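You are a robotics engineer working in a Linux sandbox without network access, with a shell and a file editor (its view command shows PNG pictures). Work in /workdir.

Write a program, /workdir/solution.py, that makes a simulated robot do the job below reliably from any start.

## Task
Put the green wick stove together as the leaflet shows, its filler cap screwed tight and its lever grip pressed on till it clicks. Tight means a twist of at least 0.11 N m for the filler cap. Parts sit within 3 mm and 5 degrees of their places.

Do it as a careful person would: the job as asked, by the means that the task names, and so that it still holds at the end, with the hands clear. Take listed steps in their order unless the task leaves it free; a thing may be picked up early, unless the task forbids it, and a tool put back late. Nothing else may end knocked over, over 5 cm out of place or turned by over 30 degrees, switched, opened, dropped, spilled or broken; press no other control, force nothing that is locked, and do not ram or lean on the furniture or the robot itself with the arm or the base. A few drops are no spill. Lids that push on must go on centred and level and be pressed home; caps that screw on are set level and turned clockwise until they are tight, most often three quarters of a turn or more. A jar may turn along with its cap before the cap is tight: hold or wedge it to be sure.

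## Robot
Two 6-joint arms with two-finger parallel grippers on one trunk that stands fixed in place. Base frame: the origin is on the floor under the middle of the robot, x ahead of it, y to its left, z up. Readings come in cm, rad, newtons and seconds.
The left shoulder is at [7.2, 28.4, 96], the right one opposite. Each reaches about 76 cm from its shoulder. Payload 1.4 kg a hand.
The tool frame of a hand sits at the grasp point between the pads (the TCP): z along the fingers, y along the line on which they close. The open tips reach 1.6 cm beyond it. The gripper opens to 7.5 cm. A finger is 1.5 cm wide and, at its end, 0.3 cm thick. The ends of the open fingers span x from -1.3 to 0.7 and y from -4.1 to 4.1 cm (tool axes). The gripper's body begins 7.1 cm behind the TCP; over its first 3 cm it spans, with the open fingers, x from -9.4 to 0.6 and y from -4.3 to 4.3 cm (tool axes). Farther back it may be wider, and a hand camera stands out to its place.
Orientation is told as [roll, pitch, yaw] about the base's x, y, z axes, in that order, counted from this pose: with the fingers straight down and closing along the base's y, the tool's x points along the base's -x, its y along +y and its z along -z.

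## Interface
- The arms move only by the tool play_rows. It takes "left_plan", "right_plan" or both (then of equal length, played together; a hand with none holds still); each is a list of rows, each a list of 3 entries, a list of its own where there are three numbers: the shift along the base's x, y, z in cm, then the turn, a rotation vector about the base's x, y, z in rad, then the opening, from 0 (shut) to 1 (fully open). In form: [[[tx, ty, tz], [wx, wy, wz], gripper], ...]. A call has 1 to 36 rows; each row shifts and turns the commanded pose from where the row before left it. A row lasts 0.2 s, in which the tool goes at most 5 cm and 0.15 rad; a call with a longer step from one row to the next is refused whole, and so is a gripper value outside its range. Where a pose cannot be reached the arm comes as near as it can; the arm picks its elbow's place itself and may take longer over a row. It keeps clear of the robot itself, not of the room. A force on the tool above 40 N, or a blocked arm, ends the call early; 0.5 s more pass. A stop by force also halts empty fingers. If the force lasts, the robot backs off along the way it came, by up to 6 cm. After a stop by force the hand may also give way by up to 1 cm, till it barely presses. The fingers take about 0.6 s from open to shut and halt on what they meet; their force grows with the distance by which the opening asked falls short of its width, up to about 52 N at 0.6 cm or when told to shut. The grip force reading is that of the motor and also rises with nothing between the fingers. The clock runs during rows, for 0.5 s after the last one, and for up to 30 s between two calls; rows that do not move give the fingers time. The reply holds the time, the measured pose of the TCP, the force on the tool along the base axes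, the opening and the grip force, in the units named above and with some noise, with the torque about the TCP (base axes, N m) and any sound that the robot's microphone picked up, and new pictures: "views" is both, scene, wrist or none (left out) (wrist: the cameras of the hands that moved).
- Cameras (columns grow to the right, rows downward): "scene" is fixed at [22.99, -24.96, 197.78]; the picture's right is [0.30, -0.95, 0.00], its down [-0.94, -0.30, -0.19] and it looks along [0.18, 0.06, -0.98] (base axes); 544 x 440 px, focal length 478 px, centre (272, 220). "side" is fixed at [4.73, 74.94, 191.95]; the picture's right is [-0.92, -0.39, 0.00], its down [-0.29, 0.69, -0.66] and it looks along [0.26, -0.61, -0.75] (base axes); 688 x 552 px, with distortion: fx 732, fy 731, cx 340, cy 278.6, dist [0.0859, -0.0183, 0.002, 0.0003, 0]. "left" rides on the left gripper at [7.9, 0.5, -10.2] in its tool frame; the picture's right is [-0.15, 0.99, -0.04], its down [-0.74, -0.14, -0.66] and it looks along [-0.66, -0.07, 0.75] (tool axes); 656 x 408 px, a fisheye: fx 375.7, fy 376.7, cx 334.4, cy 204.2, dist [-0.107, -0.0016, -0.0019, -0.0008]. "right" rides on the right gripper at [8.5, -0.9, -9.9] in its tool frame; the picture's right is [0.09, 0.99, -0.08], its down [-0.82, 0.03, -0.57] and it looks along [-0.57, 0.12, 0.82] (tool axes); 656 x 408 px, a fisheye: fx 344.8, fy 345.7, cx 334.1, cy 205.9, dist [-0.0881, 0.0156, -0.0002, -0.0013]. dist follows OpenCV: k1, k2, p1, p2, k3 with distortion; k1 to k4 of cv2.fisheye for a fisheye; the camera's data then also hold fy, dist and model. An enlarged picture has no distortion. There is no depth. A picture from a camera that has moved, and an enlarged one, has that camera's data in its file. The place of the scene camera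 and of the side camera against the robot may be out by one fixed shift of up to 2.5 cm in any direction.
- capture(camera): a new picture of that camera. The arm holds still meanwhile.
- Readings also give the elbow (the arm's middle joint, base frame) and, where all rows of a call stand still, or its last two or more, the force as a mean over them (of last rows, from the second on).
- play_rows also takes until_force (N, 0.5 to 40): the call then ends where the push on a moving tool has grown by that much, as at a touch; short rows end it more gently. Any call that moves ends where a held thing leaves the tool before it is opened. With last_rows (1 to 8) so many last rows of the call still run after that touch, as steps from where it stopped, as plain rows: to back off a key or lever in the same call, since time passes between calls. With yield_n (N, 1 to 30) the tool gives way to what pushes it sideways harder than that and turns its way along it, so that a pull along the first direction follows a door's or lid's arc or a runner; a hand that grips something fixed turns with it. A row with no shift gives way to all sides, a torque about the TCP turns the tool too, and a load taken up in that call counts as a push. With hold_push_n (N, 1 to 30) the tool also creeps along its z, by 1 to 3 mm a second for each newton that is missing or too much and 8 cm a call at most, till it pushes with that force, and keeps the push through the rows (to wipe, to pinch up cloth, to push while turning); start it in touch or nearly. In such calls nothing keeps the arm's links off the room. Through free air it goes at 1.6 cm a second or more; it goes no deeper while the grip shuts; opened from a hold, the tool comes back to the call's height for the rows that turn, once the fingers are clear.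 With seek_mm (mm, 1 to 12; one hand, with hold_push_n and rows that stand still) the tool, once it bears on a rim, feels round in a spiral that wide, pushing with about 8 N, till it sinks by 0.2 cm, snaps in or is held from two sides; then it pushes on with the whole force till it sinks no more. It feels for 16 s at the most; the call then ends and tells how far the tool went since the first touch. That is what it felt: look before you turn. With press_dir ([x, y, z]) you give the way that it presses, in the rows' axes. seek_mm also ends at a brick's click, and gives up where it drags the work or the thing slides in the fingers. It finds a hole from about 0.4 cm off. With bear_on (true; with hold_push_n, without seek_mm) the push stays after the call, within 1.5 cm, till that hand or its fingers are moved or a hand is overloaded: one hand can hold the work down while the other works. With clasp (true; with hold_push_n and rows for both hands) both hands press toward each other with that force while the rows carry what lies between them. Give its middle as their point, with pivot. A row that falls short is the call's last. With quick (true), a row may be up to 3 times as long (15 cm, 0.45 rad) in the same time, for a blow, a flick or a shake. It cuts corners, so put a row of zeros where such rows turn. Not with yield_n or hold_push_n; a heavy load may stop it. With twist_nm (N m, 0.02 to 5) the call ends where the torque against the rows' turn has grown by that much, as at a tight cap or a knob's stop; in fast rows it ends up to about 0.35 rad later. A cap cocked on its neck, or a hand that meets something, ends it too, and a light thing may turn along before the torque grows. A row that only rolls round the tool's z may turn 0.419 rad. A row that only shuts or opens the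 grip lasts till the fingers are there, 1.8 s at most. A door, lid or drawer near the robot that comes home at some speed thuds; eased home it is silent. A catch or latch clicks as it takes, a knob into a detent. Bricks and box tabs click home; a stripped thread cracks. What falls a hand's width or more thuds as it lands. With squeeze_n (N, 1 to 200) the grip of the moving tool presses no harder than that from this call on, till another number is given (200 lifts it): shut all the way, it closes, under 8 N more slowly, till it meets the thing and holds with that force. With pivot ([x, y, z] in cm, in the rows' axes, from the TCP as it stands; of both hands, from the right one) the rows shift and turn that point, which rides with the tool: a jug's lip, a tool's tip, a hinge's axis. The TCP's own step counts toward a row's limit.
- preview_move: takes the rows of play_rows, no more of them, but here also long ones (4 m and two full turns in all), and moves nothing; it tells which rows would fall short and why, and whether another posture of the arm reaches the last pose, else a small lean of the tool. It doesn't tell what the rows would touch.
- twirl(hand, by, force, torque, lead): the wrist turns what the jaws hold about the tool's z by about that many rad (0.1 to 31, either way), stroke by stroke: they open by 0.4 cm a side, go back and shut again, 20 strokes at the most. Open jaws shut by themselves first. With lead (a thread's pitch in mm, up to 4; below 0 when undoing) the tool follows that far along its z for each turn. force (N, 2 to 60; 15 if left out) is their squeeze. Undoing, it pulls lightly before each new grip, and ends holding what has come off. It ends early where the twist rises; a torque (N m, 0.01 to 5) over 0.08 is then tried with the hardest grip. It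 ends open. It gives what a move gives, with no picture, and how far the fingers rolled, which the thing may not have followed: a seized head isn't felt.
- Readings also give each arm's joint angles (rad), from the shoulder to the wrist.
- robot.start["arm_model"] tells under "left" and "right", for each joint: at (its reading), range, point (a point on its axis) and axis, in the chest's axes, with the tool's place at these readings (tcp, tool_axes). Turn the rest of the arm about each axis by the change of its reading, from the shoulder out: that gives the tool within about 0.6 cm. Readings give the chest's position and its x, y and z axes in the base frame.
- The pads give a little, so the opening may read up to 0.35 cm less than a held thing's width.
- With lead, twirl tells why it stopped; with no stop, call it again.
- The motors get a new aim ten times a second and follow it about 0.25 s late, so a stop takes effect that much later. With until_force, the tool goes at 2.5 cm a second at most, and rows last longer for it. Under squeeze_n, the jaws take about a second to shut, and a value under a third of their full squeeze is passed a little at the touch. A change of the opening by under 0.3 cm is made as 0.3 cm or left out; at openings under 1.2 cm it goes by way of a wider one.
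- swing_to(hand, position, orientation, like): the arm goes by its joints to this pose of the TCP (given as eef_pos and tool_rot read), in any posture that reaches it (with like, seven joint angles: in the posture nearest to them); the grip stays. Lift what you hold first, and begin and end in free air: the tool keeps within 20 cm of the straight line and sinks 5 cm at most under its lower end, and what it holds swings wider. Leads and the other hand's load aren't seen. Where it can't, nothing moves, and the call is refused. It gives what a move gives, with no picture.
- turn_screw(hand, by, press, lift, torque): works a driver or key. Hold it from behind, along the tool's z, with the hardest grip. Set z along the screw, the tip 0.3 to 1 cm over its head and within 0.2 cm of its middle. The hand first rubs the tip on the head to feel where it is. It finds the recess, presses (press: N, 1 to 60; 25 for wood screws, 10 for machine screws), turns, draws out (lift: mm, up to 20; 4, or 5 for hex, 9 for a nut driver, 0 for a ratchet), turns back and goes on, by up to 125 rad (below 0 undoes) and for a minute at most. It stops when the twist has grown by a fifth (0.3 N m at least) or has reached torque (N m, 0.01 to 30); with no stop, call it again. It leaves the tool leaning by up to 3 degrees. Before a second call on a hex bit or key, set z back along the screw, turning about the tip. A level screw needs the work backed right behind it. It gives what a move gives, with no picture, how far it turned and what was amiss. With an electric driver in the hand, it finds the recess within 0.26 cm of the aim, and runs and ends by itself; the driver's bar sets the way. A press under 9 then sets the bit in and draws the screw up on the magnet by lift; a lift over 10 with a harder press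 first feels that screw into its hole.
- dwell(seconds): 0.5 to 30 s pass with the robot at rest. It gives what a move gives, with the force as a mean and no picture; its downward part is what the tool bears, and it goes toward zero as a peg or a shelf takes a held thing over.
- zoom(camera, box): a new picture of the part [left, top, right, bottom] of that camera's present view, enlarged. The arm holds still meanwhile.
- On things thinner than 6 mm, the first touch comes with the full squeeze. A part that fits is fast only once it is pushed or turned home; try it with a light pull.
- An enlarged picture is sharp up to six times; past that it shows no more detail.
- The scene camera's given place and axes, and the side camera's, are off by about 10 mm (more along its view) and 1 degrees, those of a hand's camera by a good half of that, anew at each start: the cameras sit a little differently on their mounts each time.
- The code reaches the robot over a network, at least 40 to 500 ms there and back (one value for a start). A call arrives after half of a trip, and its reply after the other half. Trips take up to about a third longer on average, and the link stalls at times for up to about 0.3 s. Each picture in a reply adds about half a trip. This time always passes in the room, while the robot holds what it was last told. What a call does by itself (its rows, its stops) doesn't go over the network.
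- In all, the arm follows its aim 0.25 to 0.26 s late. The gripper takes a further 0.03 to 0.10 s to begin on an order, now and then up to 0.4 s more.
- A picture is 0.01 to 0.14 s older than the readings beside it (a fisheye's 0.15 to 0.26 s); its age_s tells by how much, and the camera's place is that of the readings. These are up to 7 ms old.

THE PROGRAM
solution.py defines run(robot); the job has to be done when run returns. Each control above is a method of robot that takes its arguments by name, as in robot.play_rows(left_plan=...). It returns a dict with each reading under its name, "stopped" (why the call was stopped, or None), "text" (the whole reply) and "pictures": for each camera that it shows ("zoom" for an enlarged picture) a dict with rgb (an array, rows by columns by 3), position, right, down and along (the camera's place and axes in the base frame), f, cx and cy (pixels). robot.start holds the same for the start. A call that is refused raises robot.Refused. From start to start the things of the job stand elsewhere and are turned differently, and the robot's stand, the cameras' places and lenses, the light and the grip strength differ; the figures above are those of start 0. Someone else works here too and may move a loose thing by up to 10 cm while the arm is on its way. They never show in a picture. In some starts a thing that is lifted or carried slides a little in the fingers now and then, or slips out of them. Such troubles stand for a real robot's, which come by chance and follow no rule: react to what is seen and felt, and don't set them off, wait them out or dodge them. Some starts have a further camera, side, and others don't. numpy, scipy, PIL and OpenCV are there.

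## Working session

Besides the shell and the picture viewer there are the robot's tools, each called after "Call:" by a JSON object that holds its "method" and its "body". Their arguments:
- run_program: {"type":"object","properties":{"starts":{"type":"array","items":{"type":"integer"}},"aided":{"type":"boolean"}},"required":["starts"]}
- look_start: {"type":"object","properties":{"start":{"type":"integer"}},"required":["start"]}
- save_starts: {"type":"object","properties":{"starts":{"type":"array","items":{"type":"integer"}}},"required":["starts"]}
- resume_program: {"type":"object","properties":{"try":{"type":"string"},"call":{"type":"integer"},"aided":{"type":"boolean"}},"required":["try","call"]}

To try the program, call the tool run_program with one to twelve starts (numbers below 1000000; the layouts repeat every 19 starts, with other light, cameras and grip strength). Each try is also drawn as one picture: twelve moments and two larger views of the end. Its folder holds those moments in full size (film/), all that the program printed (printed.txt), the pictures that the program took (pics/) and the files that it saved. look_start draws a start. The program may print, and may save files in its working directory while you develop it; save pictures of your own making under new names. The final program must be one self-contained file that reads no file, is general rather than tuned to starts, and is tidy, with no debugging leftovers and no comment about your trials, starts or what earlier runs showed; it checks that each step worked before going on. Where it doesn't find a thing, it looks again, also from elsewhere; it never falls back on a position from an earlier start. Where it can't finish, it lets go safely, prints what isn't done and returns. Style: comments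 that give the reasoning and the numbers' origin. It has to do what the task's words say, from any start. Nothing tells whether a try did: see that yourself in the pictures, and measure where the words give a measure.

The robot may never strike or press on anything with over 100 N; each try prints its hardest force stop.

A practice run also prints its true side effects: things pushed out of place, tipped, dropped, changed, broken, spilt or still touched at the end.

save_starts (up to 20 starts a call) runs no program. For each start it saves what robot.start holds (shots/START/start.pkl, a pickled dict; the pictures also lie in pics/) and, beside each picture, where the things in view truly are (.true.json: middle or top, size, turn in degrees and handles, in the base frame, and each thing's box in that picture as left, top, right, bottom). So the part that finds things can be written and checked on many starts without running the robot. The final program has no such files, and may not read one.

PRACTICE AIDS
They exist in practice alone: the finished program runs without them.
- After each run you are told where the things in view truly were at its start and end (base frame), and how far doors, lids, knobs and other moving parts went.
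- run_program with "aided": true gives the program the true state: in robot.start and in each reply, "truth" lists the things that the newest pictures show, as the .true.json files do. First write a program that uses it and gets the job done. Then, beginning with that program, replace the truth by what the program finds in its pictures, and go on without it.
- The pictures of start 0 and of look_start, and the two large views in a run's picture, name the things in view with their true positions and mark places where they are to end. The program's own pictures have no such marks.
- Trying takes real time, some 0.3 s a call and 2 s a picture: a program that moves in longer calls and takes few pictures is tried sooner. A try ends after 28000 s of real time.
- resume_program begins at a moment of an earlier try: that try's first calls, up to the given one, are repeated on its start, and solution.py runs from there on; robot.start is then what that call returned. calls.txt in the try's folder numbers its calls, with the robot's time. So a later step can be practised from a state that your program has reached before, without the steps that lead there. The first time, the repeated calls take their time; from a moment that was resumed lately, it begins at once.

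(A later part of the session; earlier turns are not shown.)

```bash
cd /workdir && cat src/n_job.py src/j_route.py
```

```text
from m_handle import *

# ---------------------------------------------------------------------------
# The job
# ---------------------------------------------------------------------------

STEPS = ("grip", "cap", "wick", "narrow sleeve", "spreader", "wide sleeve", "shield", "post",
         "ring", "stand")  # as the leaflet numbers them
PATIENCE = 8  # mishaps with one part, after which it is given up


def carry(world, move):
    arm, part, source, target = move.arm, move.part, move.source, move.target
    grasp = target.grasp(move.index)
    busy = [arm.T, source.T @ source.grasp(move.index), shifted(target.T @ grasp, target.depth * UP)]
    load = [*apply(inv(grasp), part.shape.middle * part.scale), part.radius]
    watch(world, world.other(arm), target.T[:3, 3] + (target.depth + 2) * UP, busy, load)
    if not arm.held:
        pick(world, move)
    kinds = {"grip": Pressing, "cap": Screwing} if target.is_seat else {}
    kinds.get(part.name, Delivery)(world, arm, target).run()


def open_seats(world, name):
    """The farthest first, so that the hand needn't reach over what is already in."""
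    taken = [part.seat for part in world.named(name) if part.seat is not None]
    free = [seat for seat in seats(world, name)
            if all(norm(seat[:2, 3] - other[:2, 3]) > 1 for other in taken)]
    return sorted(free, key=lambda seat: -(world.tank.T @ seat)[0, 3])


def set_aside(world, arm):
    source = present_place(world, arm.held)
    moves = [Move(world, source, stop, stop.serves) for stop in stopovers(world, arm.held)]
    carry(world, best_move(moves, arm.held))


def advance(world, name):
    """Make one move toward having all parts of that name in place."""
    for arm in world.arms:
        if arm.held and arm.held.name != name:
            set_aside(world, arm)
    take_stock(world)
    loose = sorted((part for part in world.named(name) if part.seat is None),
                   key=lambda part: part.T[0, 3])
    if not loose:
        raise Trouble(f"the {name} is nowhere to be seen")
    begun = [part for part in loose if part.frame.parent in (*world.arms, world.tank.frame)]
    free = open_seats(world, name)
    if begun and begun[0].frame.parent is world.tank.frame:  # it didn't sit well: once more
        free.sort(key=lambda seat: norm(seat[:3, 3] - begun[0].frame.local[:3, 3]))
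    move = next_move(world, begun[:1] or loose, free[0])
    carry(world, move)
    if move.target.is_seat:
        inspect(world, move.part)
        world.mishaps = 0
    else:
        world.mishaps += 0.5  # so that detours can't go on for ever


def inspect(world, part):
    """A part that lies loose in its seat is taken up again if it isn't well within the limits."""
    if part.name not in ("grip", "cap") and misfit(part, world.tank.T @ part.seat) > 0.75:
        part.seat = None
        raise Trouble(f"the {part.name} doesn't sit well")


def get_clear(world):
    """After a mishap: find out what the hands hold, and take them up and away."""
    for arm in world.arms:
        if arm.held and not holds(arm, arm.held):
            part, arm.held = arm.held, None
            with contextlib.suppress(Trouble):
                world.lose(part)
        with contextlib.suppress(Trouble):
            arm.relax()
            if not arm.held and arm.opening == 0:
                arm.set_gap(min(arm.gap + 1, FULL_GAP))
            back_off(world, arm)
    for arm in sorted(world.arms, key=lambda arm: -arm.outward * arm.T[1, 3]) * 2:
        with contextlib.suppress(Trouble):
            park(world, arm)


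def assemble(world):
    for name in STEPS:
        while open_seats(world, name):
            try:
                if world.mishaps:
                    search(world, itertools.chain(panoramas(world), sweep(world)), any_way=True)
                advance(world, name)
            except Trouble as trouble:
                print(f"{name}: {trouble}")
                world.mishaps += 1
                get_clear(world)
            if world.mishaps >= PATIENCE:
                raise Trouble(f"the {name} can't be put in")


def run(robot):
    world = World(robot)
    try:
        survey(world)
        assemble(world)
        print("The stove is put together.")
    except Trouble as trouble:
        undone = [name for name in STEPS if not world.tank or open_seats(world, name)]
        print(f"Stopped: {trouble}. Not done: {', '.join(undone)}.")
        for arm in world.arms:
            if arm.held:
                with contextlib.suppress(Trouble):
                    set_aside(world, arm)
    get_clear(world)
from i_hunt import *

# ---------------------------------------------------------------------------
# Moving an arm through free air
# ---------------------------------------------------------------------------

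LEEWAY = 0.08  # rad kept from joint limits: the command lies up to that far from the reading
BERTH = 2.5  # cm kept from all things on the way, about thrice the arm's lag across its path


def load_balls(arm):
    """The hand and what it holds."""
    balls = hand_balls(round(arm.gap, 1))
    if arm.held:
        skin = apply(inv(arm.T), arm.held.at(arm.held.shape.skin(2.0)))
        balls = np.r_[balls, np.insert(skin, 3, 0.0, 1)]
    return balls


def obstacles(world, arm):
    """All things, the other arm, and a wide berth round where a missing thing was last."""
    other = world.other(arm)
    astray = [Balls(np.array([[*part.middle[:2], world.level]]), np.array([part.radius + 6]))
              for part in world.missing if part.known]
    return [*world.things(arm.held), *astray,
            Balls(*other.balls(other.q, hand_balls(round(other.gap, 1))))]


def room(world, arm, q, enough, things=None, balls=None):
    """The free space round the arm at readings q."""
    centres, radii = arm.balls(q, load_balls(arm) if balls is None else balls)
    return np.minimum(clearance(things or obstacles(world, arm), centres, radii, enough),
                      np.min(centres[..., 2] - radii, -1) - world.level)


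def route(world, arm, goal, berth):
    """Readings to go through: the shortest way along a random road map, checked lazily."""
    things, balls, random = obstacles(world, arm), load_balls(arm), world.random
    ends = np.array([arm.q, goal])
    tight = room(world, arm, ends, berth, things, balls)

    def roomy(q):
        """Near the ends, and straight above them, the way may be as tight as they are."""
        tips = (apply(arm.as_read(angles), (0, 0, 4)) * [1, 1, 0.15] for angles in (q, ends))
        need = np.min(tight - 0.25 + 0.12 * cdist(*tips), 1)
        return room(world, arm, q, berth, things, balls) >= np.minimum(need, berth)

    along = np.clip(random.uniform(-0.3, 1.3, (900, 1)), 0, 1)
    aside = random.normal([0, 0, 7, 0, 0, 0], [7, 7, 6, 0.1, 0.1, 0.25], (900, 6))
    tools = nudge(arm.as_read(arm.q + along * (goal - arm.q)),
                  aside * random.uniform(0.2, 1.8, (900, 1)))
    above = shifted(arm.as_read(ends)[:, None], np.arange(3, 28, 3)[:, None] * UP)
    nodes = arm.linkage.inverse(inv(arm.linkage.foot) @ np.r_[above.reshape(-1, 4, 4), tools])
    nodes = nodes[arm.linkage.leeway(nodes) > LEEWAY][:280]
    nodes = np.r_[ends, nodes[roomy(nodes)]]
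    marks = apply(arm.as_read(nodes), [(0, 0, 4), (10, 0, -12), (-9, 0, -8)]).reshape(-1, 9)
    lengths = cdist(marks, marks) / np.sqrt(3) + 2  # each corner costs 2 cm

    @functools.lru_cache(None)
    def clear(a, b):
        return roomy(np.linspace(nodes[a], nodes[b], int(lengths[a, b] / 1.2) + 3)).all()

    for _ in range(600):
        before = dijkstra(lengths, indices=1, return_predecessors=True)[1]
        if before[0] < 0:
            break
        way = [0]
        while way[-1] != 1:
            way.append(before[way[-1]])
        blocked = next((leg for leg in zip(way, way[1:]) if not clear(*leg)), None)
        if blocked is None:
            return nodes[way[1:]]
        lengths[blocked] = lengths[blocked[::-1]] = np.inf
    if berth > 1.5:
        return route(world, arm, goal, berth / 2)
    raise Trouble(f"the {arm.side} arm has no free way")


def travel(world, arm, T, berth=BERTH):
    arm.follow(route(world, arm, arm.joints(T), berth), 3.0 if arm.held else 4.0)
    arm.droop = arm.lead


def back_off(world, arm):
    """Straight up, until the hand and what it holds are clear of everything."""
    poses = shifted(arm.T, np.arange(14)[:, None] * UP)
    poses = poses[np.minimum.accumulate(arm.leeway(poses)) >= min(arm.leeway(arm.T), 0.02) - 0.01]
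    arm.slide(poses[room(world, arm, arm.joints(poses), 1.5).argmax()])


def aimed(arm, place, target):
    """Tool poses at these places whose camera looks at the target, between the fingers."""
    mount, yaw, tilt = arm.camera.local, bearing(target - place), 0.0
    for _ in range(6):
        camera = pose(place, hand_axes(yaw, tilt + 0 * yaw)) @ mount
        tilt = tilt + 1.2 * (np.arcsin(unit(target - camera[..., :3, 3])[..., 2])
                             - np.arcsin(camera[..., 2, 2]))
    return pose(place, hand_axes(yaw, tilt))


def park(world, arm):
    """Out to the side and a little back, where the arm hides nothing of the table."""
    angle = arm.outward * 1.85
    T = arm.linkage.foot @ pose(polar(26, angle, 7), hand_axes(angle, 0.35))
    if norm(between(arm.T, T)[:3]) > 5:
        travel(world, arm, T)


def viewpoints(world, arm, target, berth, things=None):
    """Tool poses that have the target well in view, with the free space round each."""
    random, foot, count = world.random, arm.linkage.foot[:3, 3], 2500
    places = foot * [1, 1, 0] + polar(random.uniform(18, 58, count),
                                      bearing(target - foot) + random.uniform(-1.2, 1.2, count),
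                                      world.level + random.uniform(15, 36, count))
    poses = nudge(aimed(arm, places, target), random.normal(0, [0, 0, 0, 0.2, 0.2, 0.35], (count, 6)))
    poses = np.r_[[arm.T], poses]
    x, y, z = apply(inv(poses @ arm.camera.local), target).T
    poses = poses[(np.abs(x) < 0.6 * z) & (np.abs(y / z + 0.15) < 0.25) & (z > 24)]
    poses = poses[arm.leeway(poses) > 0.15][:400]
    free = room(world, arm, arm.joints(poses), berth + 3, things)
    return poses[free > berth], free[free > berth]


def varied(arm, poses, count):
    """So many of the poses, as different from each other as can be, from the outside in."""
    q, chosen = arm.joints(poses) * [2, 2, 1, 1, 1, 0.7], []
    for _ in range(min(count, len(poses))):
        chosen.append(cdist(q, np.r_[[q.mean(0)], q[chosen]]).min(1).argmax())
    return poses[sorted(chosen, key=lambda index: -arm.outward * q[index, 0])]


def watch(world, arm, target, busy, load):
    """Keep out of the way of the other arm, which is to take a load (a ball on its tool) through
    the poses `busy`. Have the camera on the target from its side, as its own sees no depth."""
    worker = world.other(arm)
    stops = worker.joints(np.array(busy))
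    way = np.concatenate([np.linspace(a, b, 5) for a, b in zip(stops, np.roll(stops, 1, 0))])
    centres, radii = worker.balls(way, np.array([(0, 0, -9, 11.0), (0, 0, 1, 7.0), load]))
    things = obstacles(world, arm) + [Balls(centres.reshape(-1, 3), np.tile(radii, len(way)))]
    poses, free = viewpoints(world, arm, target, 3.5, things)
    if not len(poses):
        return park(world, arm)
    rays = (poses @ arm.camera.local)[:, :3, 3] - target
    hand = Thing("hand", hand_shape(2.0), busy[-1])
    in_sight = cast(world.things(worker.held) + [hand], target, rays)[0] > 1
    merit = (in_sight + np.minimum(np.abs(unit(rays) @ busy[-1][:3, 1]), 0.7) + 0.05 * free
             - 0.004 * norm(rays) + 0.2 * (norm(between(arm.T, poses)) < 1e-6))
    if norm(between(arm.T, poses[merit.argmax()])) > 1e-6:
        travel(world, arm, poses[merit.argmax()])
```

```bash
cd /workdir && cat src/g_arm.py src/h_world.py
```

```text
from f_parts import *

# ---------------------------------------------------------------------------
# An arm: where it truly is, and how to get it somewhere
# ---------------------------------------------------------------------------

FULL_GAP = 7.5
# Sections through a finger, from pictures of it: z, x from and to, y from and to its inner face.
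FINGER = np.array([(-5.8, -8.85, 0.56, 0.4, 2.7), (-3.8, -4.39, 0.55, 0.24, 1.9),
                   (-1.16, -1.94, 0.53, 0.08, 0.79), (1.55, -0.57, 0.55, 0.0, 0.3)])


class Trouble(Exception):
    """A step didn't work out."""


@functools.lru_cache(64)
def hand_shape(gap):
    pieces = [block([(x, side * (gap / 2 + y), section[0]) for section in pair
                     for x in section[1:3] for y in section[3:]], BLACK)
              for side in (-1, 1) for pair in zip(FINGER, FINGER[1:])]
    half = max(4.5, gap / 2 + 2.9)
    return Shape(*pieces, box((-9.4, 0.6), (-half, half), (-9.2, -5.8), BLACK, edges=False))


@functools.lru_cache(64)
def hand_balls(gap):
    """The hand as rows of x, y, z and radius: motor, camera and its stalk, body, fingers."""
    balls = [(-4.4, 0, z, 3.2) for z in (-11, -14, -17)] + [(9.6, 0, -12, 2.2), (8.4, 0, -10.5, 1.6)]
    balls += [(x, 0, -12.2, 1.2) for x in (0, 2, 4, 6)]
    half = max(3.2, gap / 2 + 1.6)
    balls += [(x, y, -7.7, 1.6) for x in np.linspace(-8, -0.8, 4) for y in np.linspace(-half, half, 4)]
    for z in (1.42, 0.9, 0.3, -0.4, -1.16, -2, -2.9, -3.8, -4.8, -5.8):
        x0, x1, y0, y1 = (np.interp(z, FINGER[:, 0], column) for column in FINGER.T[1:])
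        r = (y1 - y0) / 2
        balls += [(x, side * (gap / 2 + y0 + r), z, r)
                  for x in np.linspace(x0 + r, x1 - r, 3 if z > -4 else 4) for side in (-1, 1)]
    return np.array(balls)


def camera_pose(picture):
    axes = np.transpose([picture["right"], picture["down"], picture["along"]])
    return pose(picture["position"], rot(rotvec(axes)))


class Arm:
    """The readings come from the motors. The true tool pose T follows from them with the arm's
    foot, its joints' zeros and a little play in each joint, all unknowns of the belief."""

    PLAY = np.diag(np.square([0.0012, 0.001, 0.0012, 0.0022, 0.0022, 0.002]))  # scatter of fixes
    LASH = 0.0015  # rad by which the turntable trails its motor, which no weight takes up
    STIFFNESS = np.array([80, 80, 80, 10, 10, 10])  # N m per rad: force read against joint lag

    def __init__(self, world, side):
        start, belief = world.robot.start, world.belief
        self.world, self.side, self.belief = world, side, belief
        self.outward = 1 if side == "left" else -1
        self.linkage = Linkage(start, side)
        self.foot = Frame(belief, None, self.linkage.foot, spread(0.75, 0.012))
        self.zeros, self.play = belief.take(spread(0.03, 0.03)), belief.take(self.PLAY)
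        self.held, self.lash, self.q = None, 0.0, None
        self.read(start)
        mount = inv(self.as_read(self.q)) @ camera_pose(start["pictures"][side])
        self.camera = Frame(belief, self, mount, spread(0.5, 0.009))
        self.opening = FULL_GAP
        # The soft joints trail their command: in free air by `droop`, and by more under a force.
        self.command, self.droop = self.as_read(self.q), np.zeros(6)

    def read(self, reply):
        axes = Rotation.from_euler("xyz", reply[self.side + "_tool_rot"]).as_matrix()
        tool = pose(reply[self.side + "_eef_pos"], axes @ FINGERS_DOWN)
        q = self.linkage.inverse(inv(self.linkage.foot) @ tool)
        if self.q is not None:
            self.lash = np.clip(self.lash - (q[0] - self.q[0]), -self.LASH, self.LASH)
            self.belief.fade(self.play, np.exp(-0.003 - norm(q - self.q) / 0.8), self.PLAY)
        self.q, self.links = q, q + self.linkage.sag(q) + [self.lash, 0, 0, 0, 0, 0]
        self.gap = reply[self.side + "_finger_gap"]
        self.force = np.array(reply[self.side + "_ft_force"], float)
        self.moment = np.array(reply[self.side + "_moment"], float)

    def as_read(self, q):
        return self.linkage.foot @ self.linkage.forward(q)

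    @property
    def angles(self):
        return self.links + self.belief.x[self.zeros] + self.belief.x[self.play]

    @property
    def T(self):
        return self.foot.T @ self.linkage.forward(self.angles)

    def twists(self):
        J, foot = self.foot.twists(), self.foot.T
        _, points, axes = self.linkage.chain(self.angles)
        J[:, self.play] = J[:, self.zeros] = turning(axes @ foot[:3, :3].T, apply(foot, points))
        return J

    def joints(self, T):
        """The readings at which the tool truly is at T."""
        q = self.linkage.inverse(inv(self.foot.T) @ T) - (self.angles - self.links)
        return q - self.linkage.sag(q) - [self.lash, 0, 0, 0, 0, 0]

    def leeway(self, T):
        straight = self.linkage.inverse(inv(self.foot.T) @ T)[..., 2] - self.linkage.crook - 0.2
        return np.minimum(self.linkage.leeway(self.joints(T)), straight)

    def balls(self, q, on_tool):
        """Centres and radii for the links and for balls that ride on the tool, at readings q."""
        tool, points, _ = self.linkage.chain(q + self.angles - self.q)
        mix = np.maximum(0, 1 - np.abs(np.r_[np.linspace(1.4, 3, 9), 3.5][:, None] - np.arange(6)))
        centres = np.concatenate([mix @ points, apply(tool, on_tool[:, :3])], -2)
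        return apply(self.foot.T, centres), np.r_[np.full(len(mix), 4.8), on_tool[:, 3]]

    @property
    def lead(self):
        return self.linkage.inverse(inv(self.linkage.foot) @ self.command) - self.q

    @property
    def strain(self):
        """The cm by which the tool would move if nothing held it back."""
        return between(self.as_read(self.q), self.as_read(self.q + self.lead - self.droop))[:3]

    def play_rows(self, commands, rest=1, **options):
        """Command these poses, one in each row, and add some still rows."""
        commands = [self.command, *commands]
        commands = np.array(commands + commands[-1:] * rest)
        for first in range(0, len(commands) - 1, 36):
            batch = commands[first:first + 37]
            rows = [[step[:3], step[3:], float(self.opening / FULL_GAP)]
                    for step in between(batch[:-1], batch[1:]).tolist()]
            reply = self.world.call("play_rows", **{self.side + "_plan": rows}, **options)
            self.command = batch[-1]
            if reply["stopped"] or "out of reach" in reply["text"]:
                self.command, self.droop = self.as_read(self.q), np.zeros(6)
                raise Trouble(reply["stopped"] or f"the {self.side} arm fell short")

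    def follow(self, path, pace, **options):
        """Go through the readings in `path` at `pace` cm a row, easing in and out."""
        path = np.concatenate([[self.q], np.reshape(path, (-1, 6))]) + self.lead
        fine = np.concatenate([np.linspace(a, b, 20) for a, b in zip(path, path[1:])])
        steps = between(self.as_read(fine[:-1]), self.as_read(fine[1:]))
        # 36 cm to the radian keeps a turn within its limit as long as a shift is.
        way = np.r_[0, np.cumsum(np.maximum(norm(steps[:, :3]), 36 * norm(steps[:, 3:])))]
        ease = [0.3, 0.6] if way[-1] > 2 * pace else []
        rows = np.cumsum(ease + [1] * int(way[-1] / pace + 1 - 2 * sum(ease)) + ease[::-1])
        stops = np.transpose([np.interp(rows / rows[-1] * way[-1], way, joint) for joint in fine.T])
        self.play_rows(self.as_read(stops), **options)

    def slide(self, T, pace=1.5, **options):
        """Go in a straight line."""
        line = nudge(self.T, np.linspace(0, between(self.T, T), 6)[1:])
        self.follow(self.joints(line), pace, **options)

    def bear(self, T, force, point, **options):
        """Go to T and press with a force at that point of the tool. Each joint is commanded just
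        as far beyond as its spring needs, so that the soft wrist doesn't fold under the load."""
        lead = self.droop + self.linkage.torques(self.q, force, point) / self.STIFFNESS
        self.follow(self.joints(T) + lead - self.lead, 3.0, **options)

    def relax(self):
        """Take the strain out of the joints."""
        self.follow(self.q + self.droop - self.lead, 2.0)

    def settle(self, T, within, point=(0, 0, 0), tries=8):
        """Friction leaves the soft joints a little off their aim: correct until that point of
        the tool is within so many cm of where T puts it. Returns how far off it is."""
        for turn in range(tries + 1):
            miss = norm((apply(self.T, point) - apply(T, point)) * [1, 1, 0.5])
            miss = max(miss, 6 * norm(between(self.T, T)[3:]))
            if miss < within * (1 + 0.15 * turn) or turn == tries:
                return miss
            if turn and norm(self.strain) > 2.2:
                self.relax()
                raise Trouble(f"something is in the {self.side} hand's way")
            self.follow(self.joints(T), 2.0)

    def set_gap(self, gap):
        self.opening = gap
        self.play_rows([], rest=2)
from g_arm import *

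# ---------------------------------------------------------------------------
# The room as the cameras have shown it
# ---------------------------------------------------------------------------

# The robot's own shelf and mast, measured in the scene camera's pictures.
TRUNK = Thing("trunk", Shape(box((-6.5, 17), (-44, 44), (79, 89), BLACK, edges=False),
                             box((-6.5, 1), (-3.5, 3.5), (89, 170), BLACK, edges=False)), np.eye(4))
NO_SLACK = np.zeros((6, 6))
NUDGED = spread([0.5, 0.5, 0.01], [0.001, 0.001, 0.05])  # what a touch may do to a standing thing


def extent(*things):
    return np.concatenate([thing.at(thing.shape.extent) for thing in things])


class Part(Thing):
    """A thing whose pose is a frame of the belief."""

    def __init__(self, world, name, parent, T, doubt):
        self.world, self.name, self.shape = world, name, SHAPES[name]
        self.frame = Frame(world.belief, parent, inv(parent.T) @ T, doubt)
        self.known = False  # whether it has ever been found
        self.like_post = 0.0  # for a rod: by how much a post suits its picture better than a wick
        self.seat = None  # its place on the tank, once it is well in it

    @property
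    def T(self):
        return self.frame.T

    @property
    def scale(self):
        return 1.0 if self.name == "leaflet" else self.world.scale


class World:
    def __init__(self, robot):
        self.robot, self.belief, self.random = robot, Belief(), np.random.default_rng(0)
        self.parts, self.missing, self.tank, self.sounds = [], [], None, []
        self.mishaps = 0  # since the last part went into its place
        self.top = None  # the edges of the area in which there surely is table
        # Only where the search begins: a table of the usual height, parts of about their size.
        self.table = Frame(self.belief, None, pose([0, 0, 74]), spread([0, 0, 1.2], 0))
        self.size = self.belief.take(spread([0.04, 0, 0], 0)).start
        self.arms = [Arm(self, "left"), Arm(self, "right")]
        self.cameras = {arm.side: arm.camera for arm in self.arms}
        for name in sorted({"scene", "side"} & set(robot.start["pictures"])):
            given = camera_pose(robot.start["pictures"][name])
            self.cameras[name] = Frame(self.belief, None, given, spread(1.8, 0.018))

    @property
    def scale(self):
        return 0.96 + self.belief.x[self.size]

    @property
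    def fixed(self):
        return list(self.cameras)[2:]

    @property
    def level(self):
        return self.table.T[2, 3]

    def call(self, control, **arguments):
        try:
            reply = getattr(self.robot, control)(**arguments)
        except self.robot.Refused as refusal:
            raise Trouble(str(refusal)) from refusal
        self.sounds += [line for line in reply["text"].splitlines() if "heard" in line]
        for arm in self.arms if control != "zoom" else ():
            arm.read(reply)
        return reply

    def other(self, arm):
        return self.arms[arm is self.arms[0]]

    def named(self, *names):
        return [part for part in self.parts if part.name in names]

    def on(self, frame):
        return [part for part in self.parts if part.frame.parent is frame]

    def owner(self, frame):
        return next((part for part in self.parts if part.frame is frame), None)

    def lose(self, part):
        """Note that a part isn't where it was believed to be, and break off the step."""
        part.frame.put(self.table, part.T, NO_SLACK)
        self.parts.remove(part)
        self.missing.append(part)
        raise Trouble(f"the {part.name} isn't where it was")

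    def add(self, name, parent, T, doubt):
        self.parts.append(Part(self, name, parent, T, doubt))
        return self.parts[-1]

    def things(self, *without):
        return [TRUNK] + [part.placed(part.T) for part in self.parts if part not in without]

    def scenery(self, *without):
        """All that can hide something from a camera."""
        things = self.things(*without)
        for arm in self.arms:
            things.append(Balls(*arm.balls(arm.q, hand_balls(0)[:4])))
            things.append(Thing("hand", hand_shape(round(arm.gap, 1)), arm.T))
            if arm.held and arm.held.radius > 4:  # between the pads it lies in deep shadow
                things.append(Balls(apply(arm.T, [(0, 0, 0.4)]), np.array([1.7])))
        return things

    def zoom(self, name, window):
        picture = self.call("zoom", camera=name, box=[float(edge) for edge in window])
        return View(name, picture["pictures"]["zoom"], self.cameras[name].T)

    def close_up(self, name, points, margin=0.02):
        """An enlarged view of these points with `margin` rad to spare; None if out of sight."""
        lens = self.robot.start["pictures"][name]
        size = np.array(lens["rgb"].shape[1::-1])
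        local = apply(inv(self.cameras[name].T), points)
        off_axis = np.minimum(np.arctan2(norm(local[:, :2]), local[:, 2]), 1.3)
        if lens.get("model") == "fisheye":
            off_axis *= 1 + lens["dist"][0] * off_axis ** 2
        else:
            off_axis = np.tan(off_axis)
        pixels = lens["f"] * off_axis[:, None] * unit(local[:, :2]) + [lens["cx"], lens["cy"]]
        low, high = np.maximum(pixels.min(0), 0), np.minimum(pixels.max(0), size)
        if np.any(high < low + 2):
            return None
        # No finer than the sixfold that is sharp, nor than the shapes are true (14 cm a picture).
        half = max(np.max(high - low) / 2 + margin * lens["f"], size.min() / 12,
                   7 * lens["f"] / np.median(norm(local)))
        middle = (low + high) / 2
        return self.zoom(name, [*np.maximum(middle - half, 0), *np.minimum(middle + half, size)])

    def sensitivity(self, camera, part):
        """How the step of a part as a camera sees it depends on the belief."""
        J = part.frame.twists() - camera.twists()
        H = np.concatenate([J[:3] + np.cross(J[3:].T, part.T[:3, 3]).T, J[3:], 0 * J[:3]])
        H[6, self.size] = part.name != "leaflet"
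        return H

    def doubt(self, view, part, slack=NO_SLACK):
        """The covariance of that step, if the part may have moved by `slack` on its parent."""
        H = self.sensitivity(self.cameras[view.name], part)
        own = H[:, part.frame.slot]
        swelling = 0.02 + 0.4 / view.detail(part.middle)
        return (H @ self.belief.P @ H.T + own @ slack @ own.T
                + np.diag(np.square([0.012] * 3 + [0.0007] * 3 + [0.001] + [swelling] * 2)))

    def absorb(self, view, part, fit):
        """The iterated Kalman update from one fit."""
        belief, camera = self.belief, self.cameras[view.name]
        x, T, scale = belief.x.copy(), part.T, part.scale
        for _ in range(3):
            back = view.T @ inv(camera.T)
            axes = np.eye(STEP)
            axes[:3, :3] = axes[3:6, 3:6] = back[:3, :3]
            H, doubt = axes @ self.sensitivity(camera, part), axes @ self.doubt(view, part) @ axes.T
            base = np.r_[between(T, back @ part.T), part.scale - scale, 0, 0] - H @ (belief.x - x)
            gain = belief.P @ H.T @ np.linalg.inv(fit.information @ doubt + np.eye(STEP))
            belief.x = x + gain @ (fit.pull - fit.information @ base)
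        belief.P -= gain @ (fit.information @ H @ belief.P)
        belief.P = (belief.P + belief.P.T) / 2
        view.T = camera.T

    def match(self, view, part, slack):
        """The best fit of a part near where it is believed; None if it can't be seen there."""
        view.T = self.cameras[view.name].T
        thing, others, doubt = part.placed(part.T), self.scenery(part), self.doubt(view, part, slack)
        outline = Outline(view, thing, others, most=150)
        if len(outline) < 15 or outline.share < 0.12:
            return None
        fit = Fit(view, thing, others, doubt, np.zeros(STEP), (6, 4, 3, 2, 2))
        for step in rough_steps(view, thing, others, doubt) if fit.support < 0.85 else ():
            found = Fit(view, thing, others, doubt, step, (9, 6, 4, 3, 2, 2))
            if found.support > fit.support + 0.04 and found.count > fit.count / 2:
                fit = found
            if fit.support > 0.8:
                break
        return fit

    def sight(self, view, part, slack=NO_SLACK, need=0.55):
        """Learn from a view of a part, which may have moved by `slack`. True if the picture
        bears it out, False if it doesn't, None if the part is hidden from this camera."""
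        fit = view and self.match(view, part, slack)
        if fit is None:
            return None
        if fit.support < need:
            return False
        if fit.surprise(self.doubt(view, part, slack)) + 4 < fit.surprise(self.doubt(view, part)):
            if fit.support < 0.65 or (fit.outline.share < 0.25 and fit.count < 150):
                return None  # too poor a glimpse to prove a move
            part.frame.loosen(slack)
        self.absorb(view, part, fit)
        return True

    def look(self, slacks, points=None, cameras=None):
        """Look at parts, each of which may have moved by its slack, with the nearest camera first.
        For each of them: whether most cameras bear it out, or None if none sees its place."""
        points = extent(*slacks) if points is None else points
        votes = {part: [] for part in slacks}
        for name in sorted(cameras or self.cameras,
                           key=lambda name: norm(self.cameras[name].T[:3, 3] - points.mean(0))):
            view = self.close_up(name, points)
            for part, slack in slacks.items():
                verdict = self.sight(view, part, slack / 9 ** sum(votes[part]))
                votes[part] += [] if verdict is None else [verdict]
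        return [2 * sum(ayes) >= len(ayes) if ayes else None for ayes in votes.values()]
```

```bash
cd /workdir && cat src/k_survey.py src/i_hunt.py
```

```text
from j_route import *

# ---------------------------------------------------------------------------
# The first look round, and getting to know the robot's own errors
# ---------------------------------------------------------------------------

ANYWHERE = spread([2.5, 2.5, 0.01], [0.001, 0.001, 0.15])
IN_RACK = spread([0.08, 0.08, 0.05], [0.02, 0.02, 0])  # the holes are wider than the rods
SURE = 0.62  # the merit that true finds pass in a close-up


def panorama(world, name):
    """All that a fixed camera sees, three times as sharp: nine enlarged pictures joined."""
    third = np.array(world.robot.start["pictures"][name]["rgb"].shape[1::-1]) / 3
    tiles = [world.zoom(name, [*third * tile, *third * tile + third]) for tile in np.ndindex(3, 3)]
    f = np.median([tile.f for tile in tiles])
    low = f * np.min([-(tile.centre + 0.5) / tile.f for tile in tiles], 0)
    high = f * np.max([(tile.size - tile.centre - 0.5) / tile.f for tile in tiles], 0)
    width, height = np.round(high - low).astype(int)
    rgb = np.zeros((height, width, 3), np.uint8)
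    for tile in tiles:
        placing = np.c_[np.eye(2) * f / tile.f, -low - 0.5 - tile.centre * f / tile.f]
        cv2.warpAffine(np.ascontiguousarray(tile.rgb), placing, (width, height), rgb,
                       borderMode=cv2.BORDER_TRANSPARENT)
    return View(name, dict(rgb=rgb, f=f, cx=-low[0], cy=-low[1]), tiles[0].T)


def around(place, reach):
    return place[:2] + np.array([[-reach], [reach]])


def spot(world, view, part, ways, area):
    """Search a view for a part and check the best finds in a close-up: merit and pose."""
    checked = [(0.0, pose([0, 0, 0]))]
    for merit, T in Hunt(world, view, part, area).finds(ways):
        thing = part.placed(T)
        if merit < max([0.45] + [best - 0.25 for best, _ in checked]) or len(checked) > 3:
            break
        if all(norm(thing.middle - part.placed(old).middle) > 2 for _, old in checked):
            close = world.close_up(view.name, extent(thing), 0.03) or view
            checked.append(Hunt(world, close, part, area).finds(ways, around(thing.middle, 1.6))[0])
    return max(checked, key=lambda found: found[0])


def find(world, view, part, ways, area):
    """Look for a part on the table; if it isn't found, its believed place stays."""
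    old, riders = part.T, world.on(part.frame)
    shapes = guises(part, riders)
    world.parts = [other for other in world.parts if other not in riders]
    for part.shape in shapes:
        merit, T = spot(world, view, part, ways, area)
        if merit >= SURE:
            break
    part.shape = SHAPES[part.name]
    world.parts += riders
    part.frame.put(world.table, *((T, ANYWHERE) if merit >= SURE else (old, NUDGED)))
    if merit >= SURE and part.name != "leaflet":
        world.look({part: NO_SLACK}, cameras=[view.name])
    return merit >= SURE


def sweep(world):
    """Views of the table from the hands' cameras, for what the fixed ones don't show."""
    for arm in world.arms:
        for y in np.arange(WORK_AREA[0, 1] + 10, WORK_AREA[1, 1], 25):
            if abs(y - arm.linkage.foot[1, 3]) > 45:
                continue
            target = np.array([WORK_AREA[:, 0].mean(), y, world.level])
            for T in varied(arm, viewpoints(world, arm, target, 6)[0], 2):
                travel(world, arm, T, 5)
                yield world.close_up(arm.side, target + circle(24, 8))
        park(world, arm)


def panoramas(world):
    return (panorama(world, name) for name in ("scene", "side") if name in world.fixed)


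def check_cameras(world, tank):
    """Tie the fixed cameras to the tank, and do without a side camera that doesn't show it."""
    for name in world.fixed:
        view = world.close_up(name, extent(tank), 0.06)
        if not world.sight(view, tank, need=0.7) and name == "side":
            del world.cameras[name]


def calibrate(world, arm, tank):
    """The hands are read some degrees off. Views of the tank from many postures tell by what."""
    for turn, T in enumerate(varied(arm, viewpoints(world, arm, tank.middle, 7)[0], 9)):
        travel(world, arm, T, 6)
        view = world.close_up(arm.side, extent(tank), 0.12 if turn < 2 else 0.03)
        # The filter's first steps are too long for its linear model: trust them less.
        world.belief.fade(arm.play, 0, arm.PLAY * max(1, 4 - turn) ** 2)
        world.sight(view, tank, need=0.7)
        world.belief.fade(arm.play, 0, arm.PLAY)
    park(world, arm)


def fill(world, rack, cameras):
    """Stand a rod in each hole. The three that look the most like posts are taken for them."""
    holes, leads = rack.at(RACK_HOLES[rack.name]), []
    views = [world.close_up(name, np.r_[holes, holes + 15 * UP]) for name in cameras]
    for hole in holes:
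        leads.append(0.0)
        for view, name in itertools.product(filter(None, views), RODS):
            thing = Thing(name, SHAPES[name], pose(hole), world.scale)
            outline = Outline(view, thing, world.scenery())
            if len(outline) > 8:
                leads[-1] += np.mean(outline.search(5)[1]) * (1 if name == "post" else -1)
    for hole, lead in zip(holes, leads):
        rod = world.add("wick", rack.frame, pose(hole), IN_RACK)
        rod.known, rod.like_post = True, lead
    for rank, rod in enumerate(sorted(world.named(*RODS), key=lambda rod: -rod.like_post)):
        rod.name = "post" if rank < len(SOCKETS) else "wick"
        rod.shape = SHAPES[rod.name]


def wanted(world):
    """The leaflet is only something to keep clear of; the rest is needed."""
    return [part for part in world.missing if part.name != "leaflet"]


def search(world, views, any_way=False):
    """Go through views until nothing is missing: resting in its usual way, or in any."""
    for view in filter(None, views) if wanted(world) else ():
        for part in list(world.missing):
            area = WORK_AREA + [35 * (part.name == "leaflet"), 0]
            if not find(world, view, part, rests(part.name)[:None if any_way else 1], area):
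                continue
            world.missing.remove(part)
            world.parts.append(part)
            if part.name in RACK_HOLES and not part.known:
                fill(world, part, sorted({view.name, *world.fixed}))
            if part is world.tank and not part.known:
                check_cameras(world, part)
            part.known = True
        if not wanted(world):
            return world.missing.clear()


def survey(world):
    for arm in world.arms:
        park(world, arm)
    names = ["tank", "ring", "stand", "shield", "wide sleeve", "leaflet", "narrow sleeve",
             "long rack", "short rack", "spreader", "grip", "cap"]  # the plainest to see first
    world.missing = [Part(world, name, world.table, np.eye(4), ANYWHERE) for name in names]
    world.tank = world.missing[0]
    search(world, panoramas(world))
    search(world, itertools.takewhile(lambda _: world.tank in world.missing, sweep(world))
           if world.tank in world.missing else ())
    if world.tank in world.missing:
        raise Trouble("the tank is nowhere to be seen")
    for arm in world.arms:
        calibrate(world, arm, world.tank)
    search(world, sweep(world), any_way=True)
    world.top = ConvexHull(extent(*world.parts)[:, :2]).equations


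def take_stock(world):
    """Someone may have moved a thing: see if all is in its place, and look round for what isn't."""
    parts = [part for part in world.on(world.table) if part.name != "leaflet"]
    overview = world.close_up("scene", extent(*parts))
    for part in parts:
        fit = world.match(overview, part, NO_SLACK)
        if fit and fit.support < 0.55 and world.look({part: NUDGED}, None, world.fixed)[0] is False:
            near = part.middle + circle(part.radius + 13, 8)
            ways = [T for T in rests(part.name) if abs(T[2, 2] - part.T[2, 2]) < 0.5]
            for view in filter(None, (world.close_up(name, near) for name in world.fixed)):
                if find(world, view, part, ways, around(part.middle, 13)):
                    break
from h_world import *

# ---------------------------------------------------------------------------
# Finding things whose place isn't known
# ---------------------------------------------------------------------------

WORK_AREA = np.array([(14.0, -84.0), (80.0, 78.0)])  # what the two arms can reach of a table
VIVID = {"cap": BRASS, "grip": RED}
ON_TABLE = spread([0.7, 0.7, 0.01], [0.001, 0.001, 0.1])


def lying(name):
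    """The pose of a round part on its side, over the point that it lies on."""
    shape = SHAPES[name]
    taper = 7 * DEG if name == "grip" else 0
    T = pose(axes=about(1, np.pi / 2 - taper)) @ pose(-shape.middle)
    return shifted(T, -UP * apply(T, shape.extent)[:, 2].min())


def headings(name, rest):
    """Yaws so close together that no edge moves by more than 1.2 cm from one to the next."""
    standing = abs(rest[2, 2]) > 0.9
    if standing and name not in SYMMETRY:
        return [0.0]
    if name == "leaflet":  # it faces its reader
        return np.arange(-0.35, 0.36, 0.05)
    period = 2 * np.pi / (SYMMETRY[name] if standing else 1 if name in ("grip", "cap") else 2)
    count = int(period * max(SHAPES[name].radius, 2.5) / 1.2) + 1
    return np.arange(count) * period / count


def rests(name):
    """The ways in which a part may rest on the table, the usual one first."""
    ways = [np.eye(4)] + [lying(name)] * (name in ROLLERS)
    return ways[::-1] if name in ("grip", *RODS) else ways


def guises(part, riders):
    """The shapes to look for: the part with what stands on it. A rack whose rods aren't known yet
    has mostly wicks or mostly posts; the tint of the wicks here lets a few posts pass."""
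    loads = [[dict(body, at=apply(rider.frame.local, [*body["at"], 0])[:2] / part.scale,
                   profile=body["profile"] + [0, rider.frame.local[2, 3] / part.scale])
              for rider in riders for body in rider.shape.bodies[:1]]]
    if part.name in RACK_HOLES and not part.known:
        loads = [[lathe([(r, 4.5), (r, top), (0, top)], tint, at, blind=(0,))
                  for at in RACK_HOLES[part.name]]
                 for r, top, tint in ((0.48, 11.5, 1.25 * np.array(OAK)), (0.59, 15.0, BLACK))]
    return [Shape(*part.shape.bodies, *load) for load in loads]


def lattice(low, high, gap):
    return np.stack(np.meshgrid(*map(np.arange, low, high, [gap, gap])), -1).reshape(-1, 2)


def hue(tones):
    return tones - np.mean(tones, -1, keepdims=True)


class Hunt:
    """The search of one view for a part that rests on the table somewhere in an area."""

    def __init__(self, world, view, part, area):
        self.world, self.view, self.part, self.area = world, view, part, area
        view.T, self.others = world.cameras[view.name].T, world.scenery(part)
        places = self.open_places(area, 3.0, 0.0)
        self.wood = np.median(self.tones(places), 0) if len(places) else tone(WOOD)

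    def tones(self, places):
        return tone(self.view.colours(self.view.project(places)[None], 1.4)[0])

    def open_places(self, area, gap, height):
        """Places so high over the table that are in the picture and not behind a known thing."""
        places = np.insert(lattice(*area, gap), 2, self.world.level + height, 1)
        places, eye = places[self.view.inside(self.view.project(places))], self.view.T[:3, 3]
        return places[cast(self.others, eye, places - eye)[0] > 1]

    def candidates(self, rest, yaws, area, keep):
        """The poses whose edges suit the picture best; `rest` is how the part lies."""
        view, part, found = self.view, self.part, []
        tiles = np.ceil((area[1] - area[0]) / 24).astype(int)
        size = (area[1] - area[0]) / tiles
        middle = part.placed(rest).middle
        for tile in np.ndindex(*tiles):
            places = self.open_places(area[0] + size * (np.array(tile) + [[0], [1]]), 0.55, middle[2])
            if part.name in VIVID and len(places):
                own = hue(tone(VIVID[part.name]) - tone(WOOD))
                places = places[hue(self.tones(places) - self.wood) @ own > 0.35 * own @ own]
            for yaw in yaws if len(places) else ():
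                T = upright(places.mean(0) - UP * middle[2], yaw) @ pose(-middle * [1, 1, 0]) @ rest
                outline = Outline(view, part.placed(T), [], 0.35 * view.detail(T[:3, 3]), most=100)
                if len(outline) < 12:
                    continue
                poses = shifted(T, places - places.mean(0))
                poses = poses[np.argsort(-outline.scores(poses, 17))[:200]]
                scores = outline.scores(poses, 100)
                for _ in range(3):
                    best = poses[scores.argmax()]
                    found.append((scores.max(), best))
                    scores = scores * (norm(poses[:, :3, 3] - best[:3, 3]) > 1.5)
        chosen = []
        for _, T in sorted(found, key=lambda item: -item[0]):
            rivals = sum(norm(T[:3, 3] - other[:3, 3]) < 2.5 for other in chosen)
            if len(chosen) < keep and rivals < min(len(yaws), 4):
                chosen.append(T)
        return chosen

    def merit(self, fit):
        """How sure a find is: the support of its edges, less what speaks against it."""
        view, thing = self.view, fit.thing
        corners, border = view.project(thing.at(thing.shape.extent)), 2 * view.detail(thing.middle)
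        low, high = corners.min(0) - border, corners.max(0) + border
        pixels = lattice(low, high, np.max(high - low) / 50)
        pixels = pixels[view.inside(pixels)]
        (depth, tint), (behind, _) = (cast(things, view.T[:3, 3], view.rays(pixels))
                                      for things in ([thing], self.others))
        own, bare = depth < behind, np.isinf(np.minimum(depth, behind))
        if own.sum() < 5 or bare.sum() < 5:
            return 0.0
        tones = tone(view.colours(pixels[None], 1.0)[0])
        ground = np.percentile(tones[bare], 65, 0)
        expected = np.median(tone(tint[own]), 0) - tone(WOOD)
        off = np.median(tones[own], 0) - ground - expected
        # The allowances are twice the scatter of true finds; strong colours scatter more.
        against = [norm(hue(off)) - 0.15 - 0.5 * norm(hue(expected)), (abs(off.mean()) - 0.45) / 2,
                   norm(hue(ground - self.wood)) - 0.1, np.mean(self.wood - ground) - 0.4,
                   0.45 - fit.outline.share]
        return fit.support - np.sum(np.maximum(against, 0))

    def finds(self, rests, within=None):
        """Merits and poses, the best first."""
        world, part, finds = self.world, self.part, [(0.0, self.part.T)]
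        for rest in (pose(T[:3, 3] * part.scale, T[:3, :3]) for T in rests):
            area = self.area if within is None else within
            if part.name == "tank":  # nearly round: first its place, then its turn
                for T in self.candidates(rest, [0], area, 1):
                    area = T[:2, 3] + [[-3.5], [3.5]]
            for T in self.candidates(rest, headings(part.name, rest), area, 12):
                part.frame.put(world.table, T, ON_TABLE)
                fit = world.match(self.view, part, NO_SLACK)
                if fit and fit.count:
                    finds.append((self.merit(fit), nudge(T, fit.step[:6] * [1, 1, 0, 0, 0, 1])))
        return sorted(finds, key=lambda find: -find[0])
```

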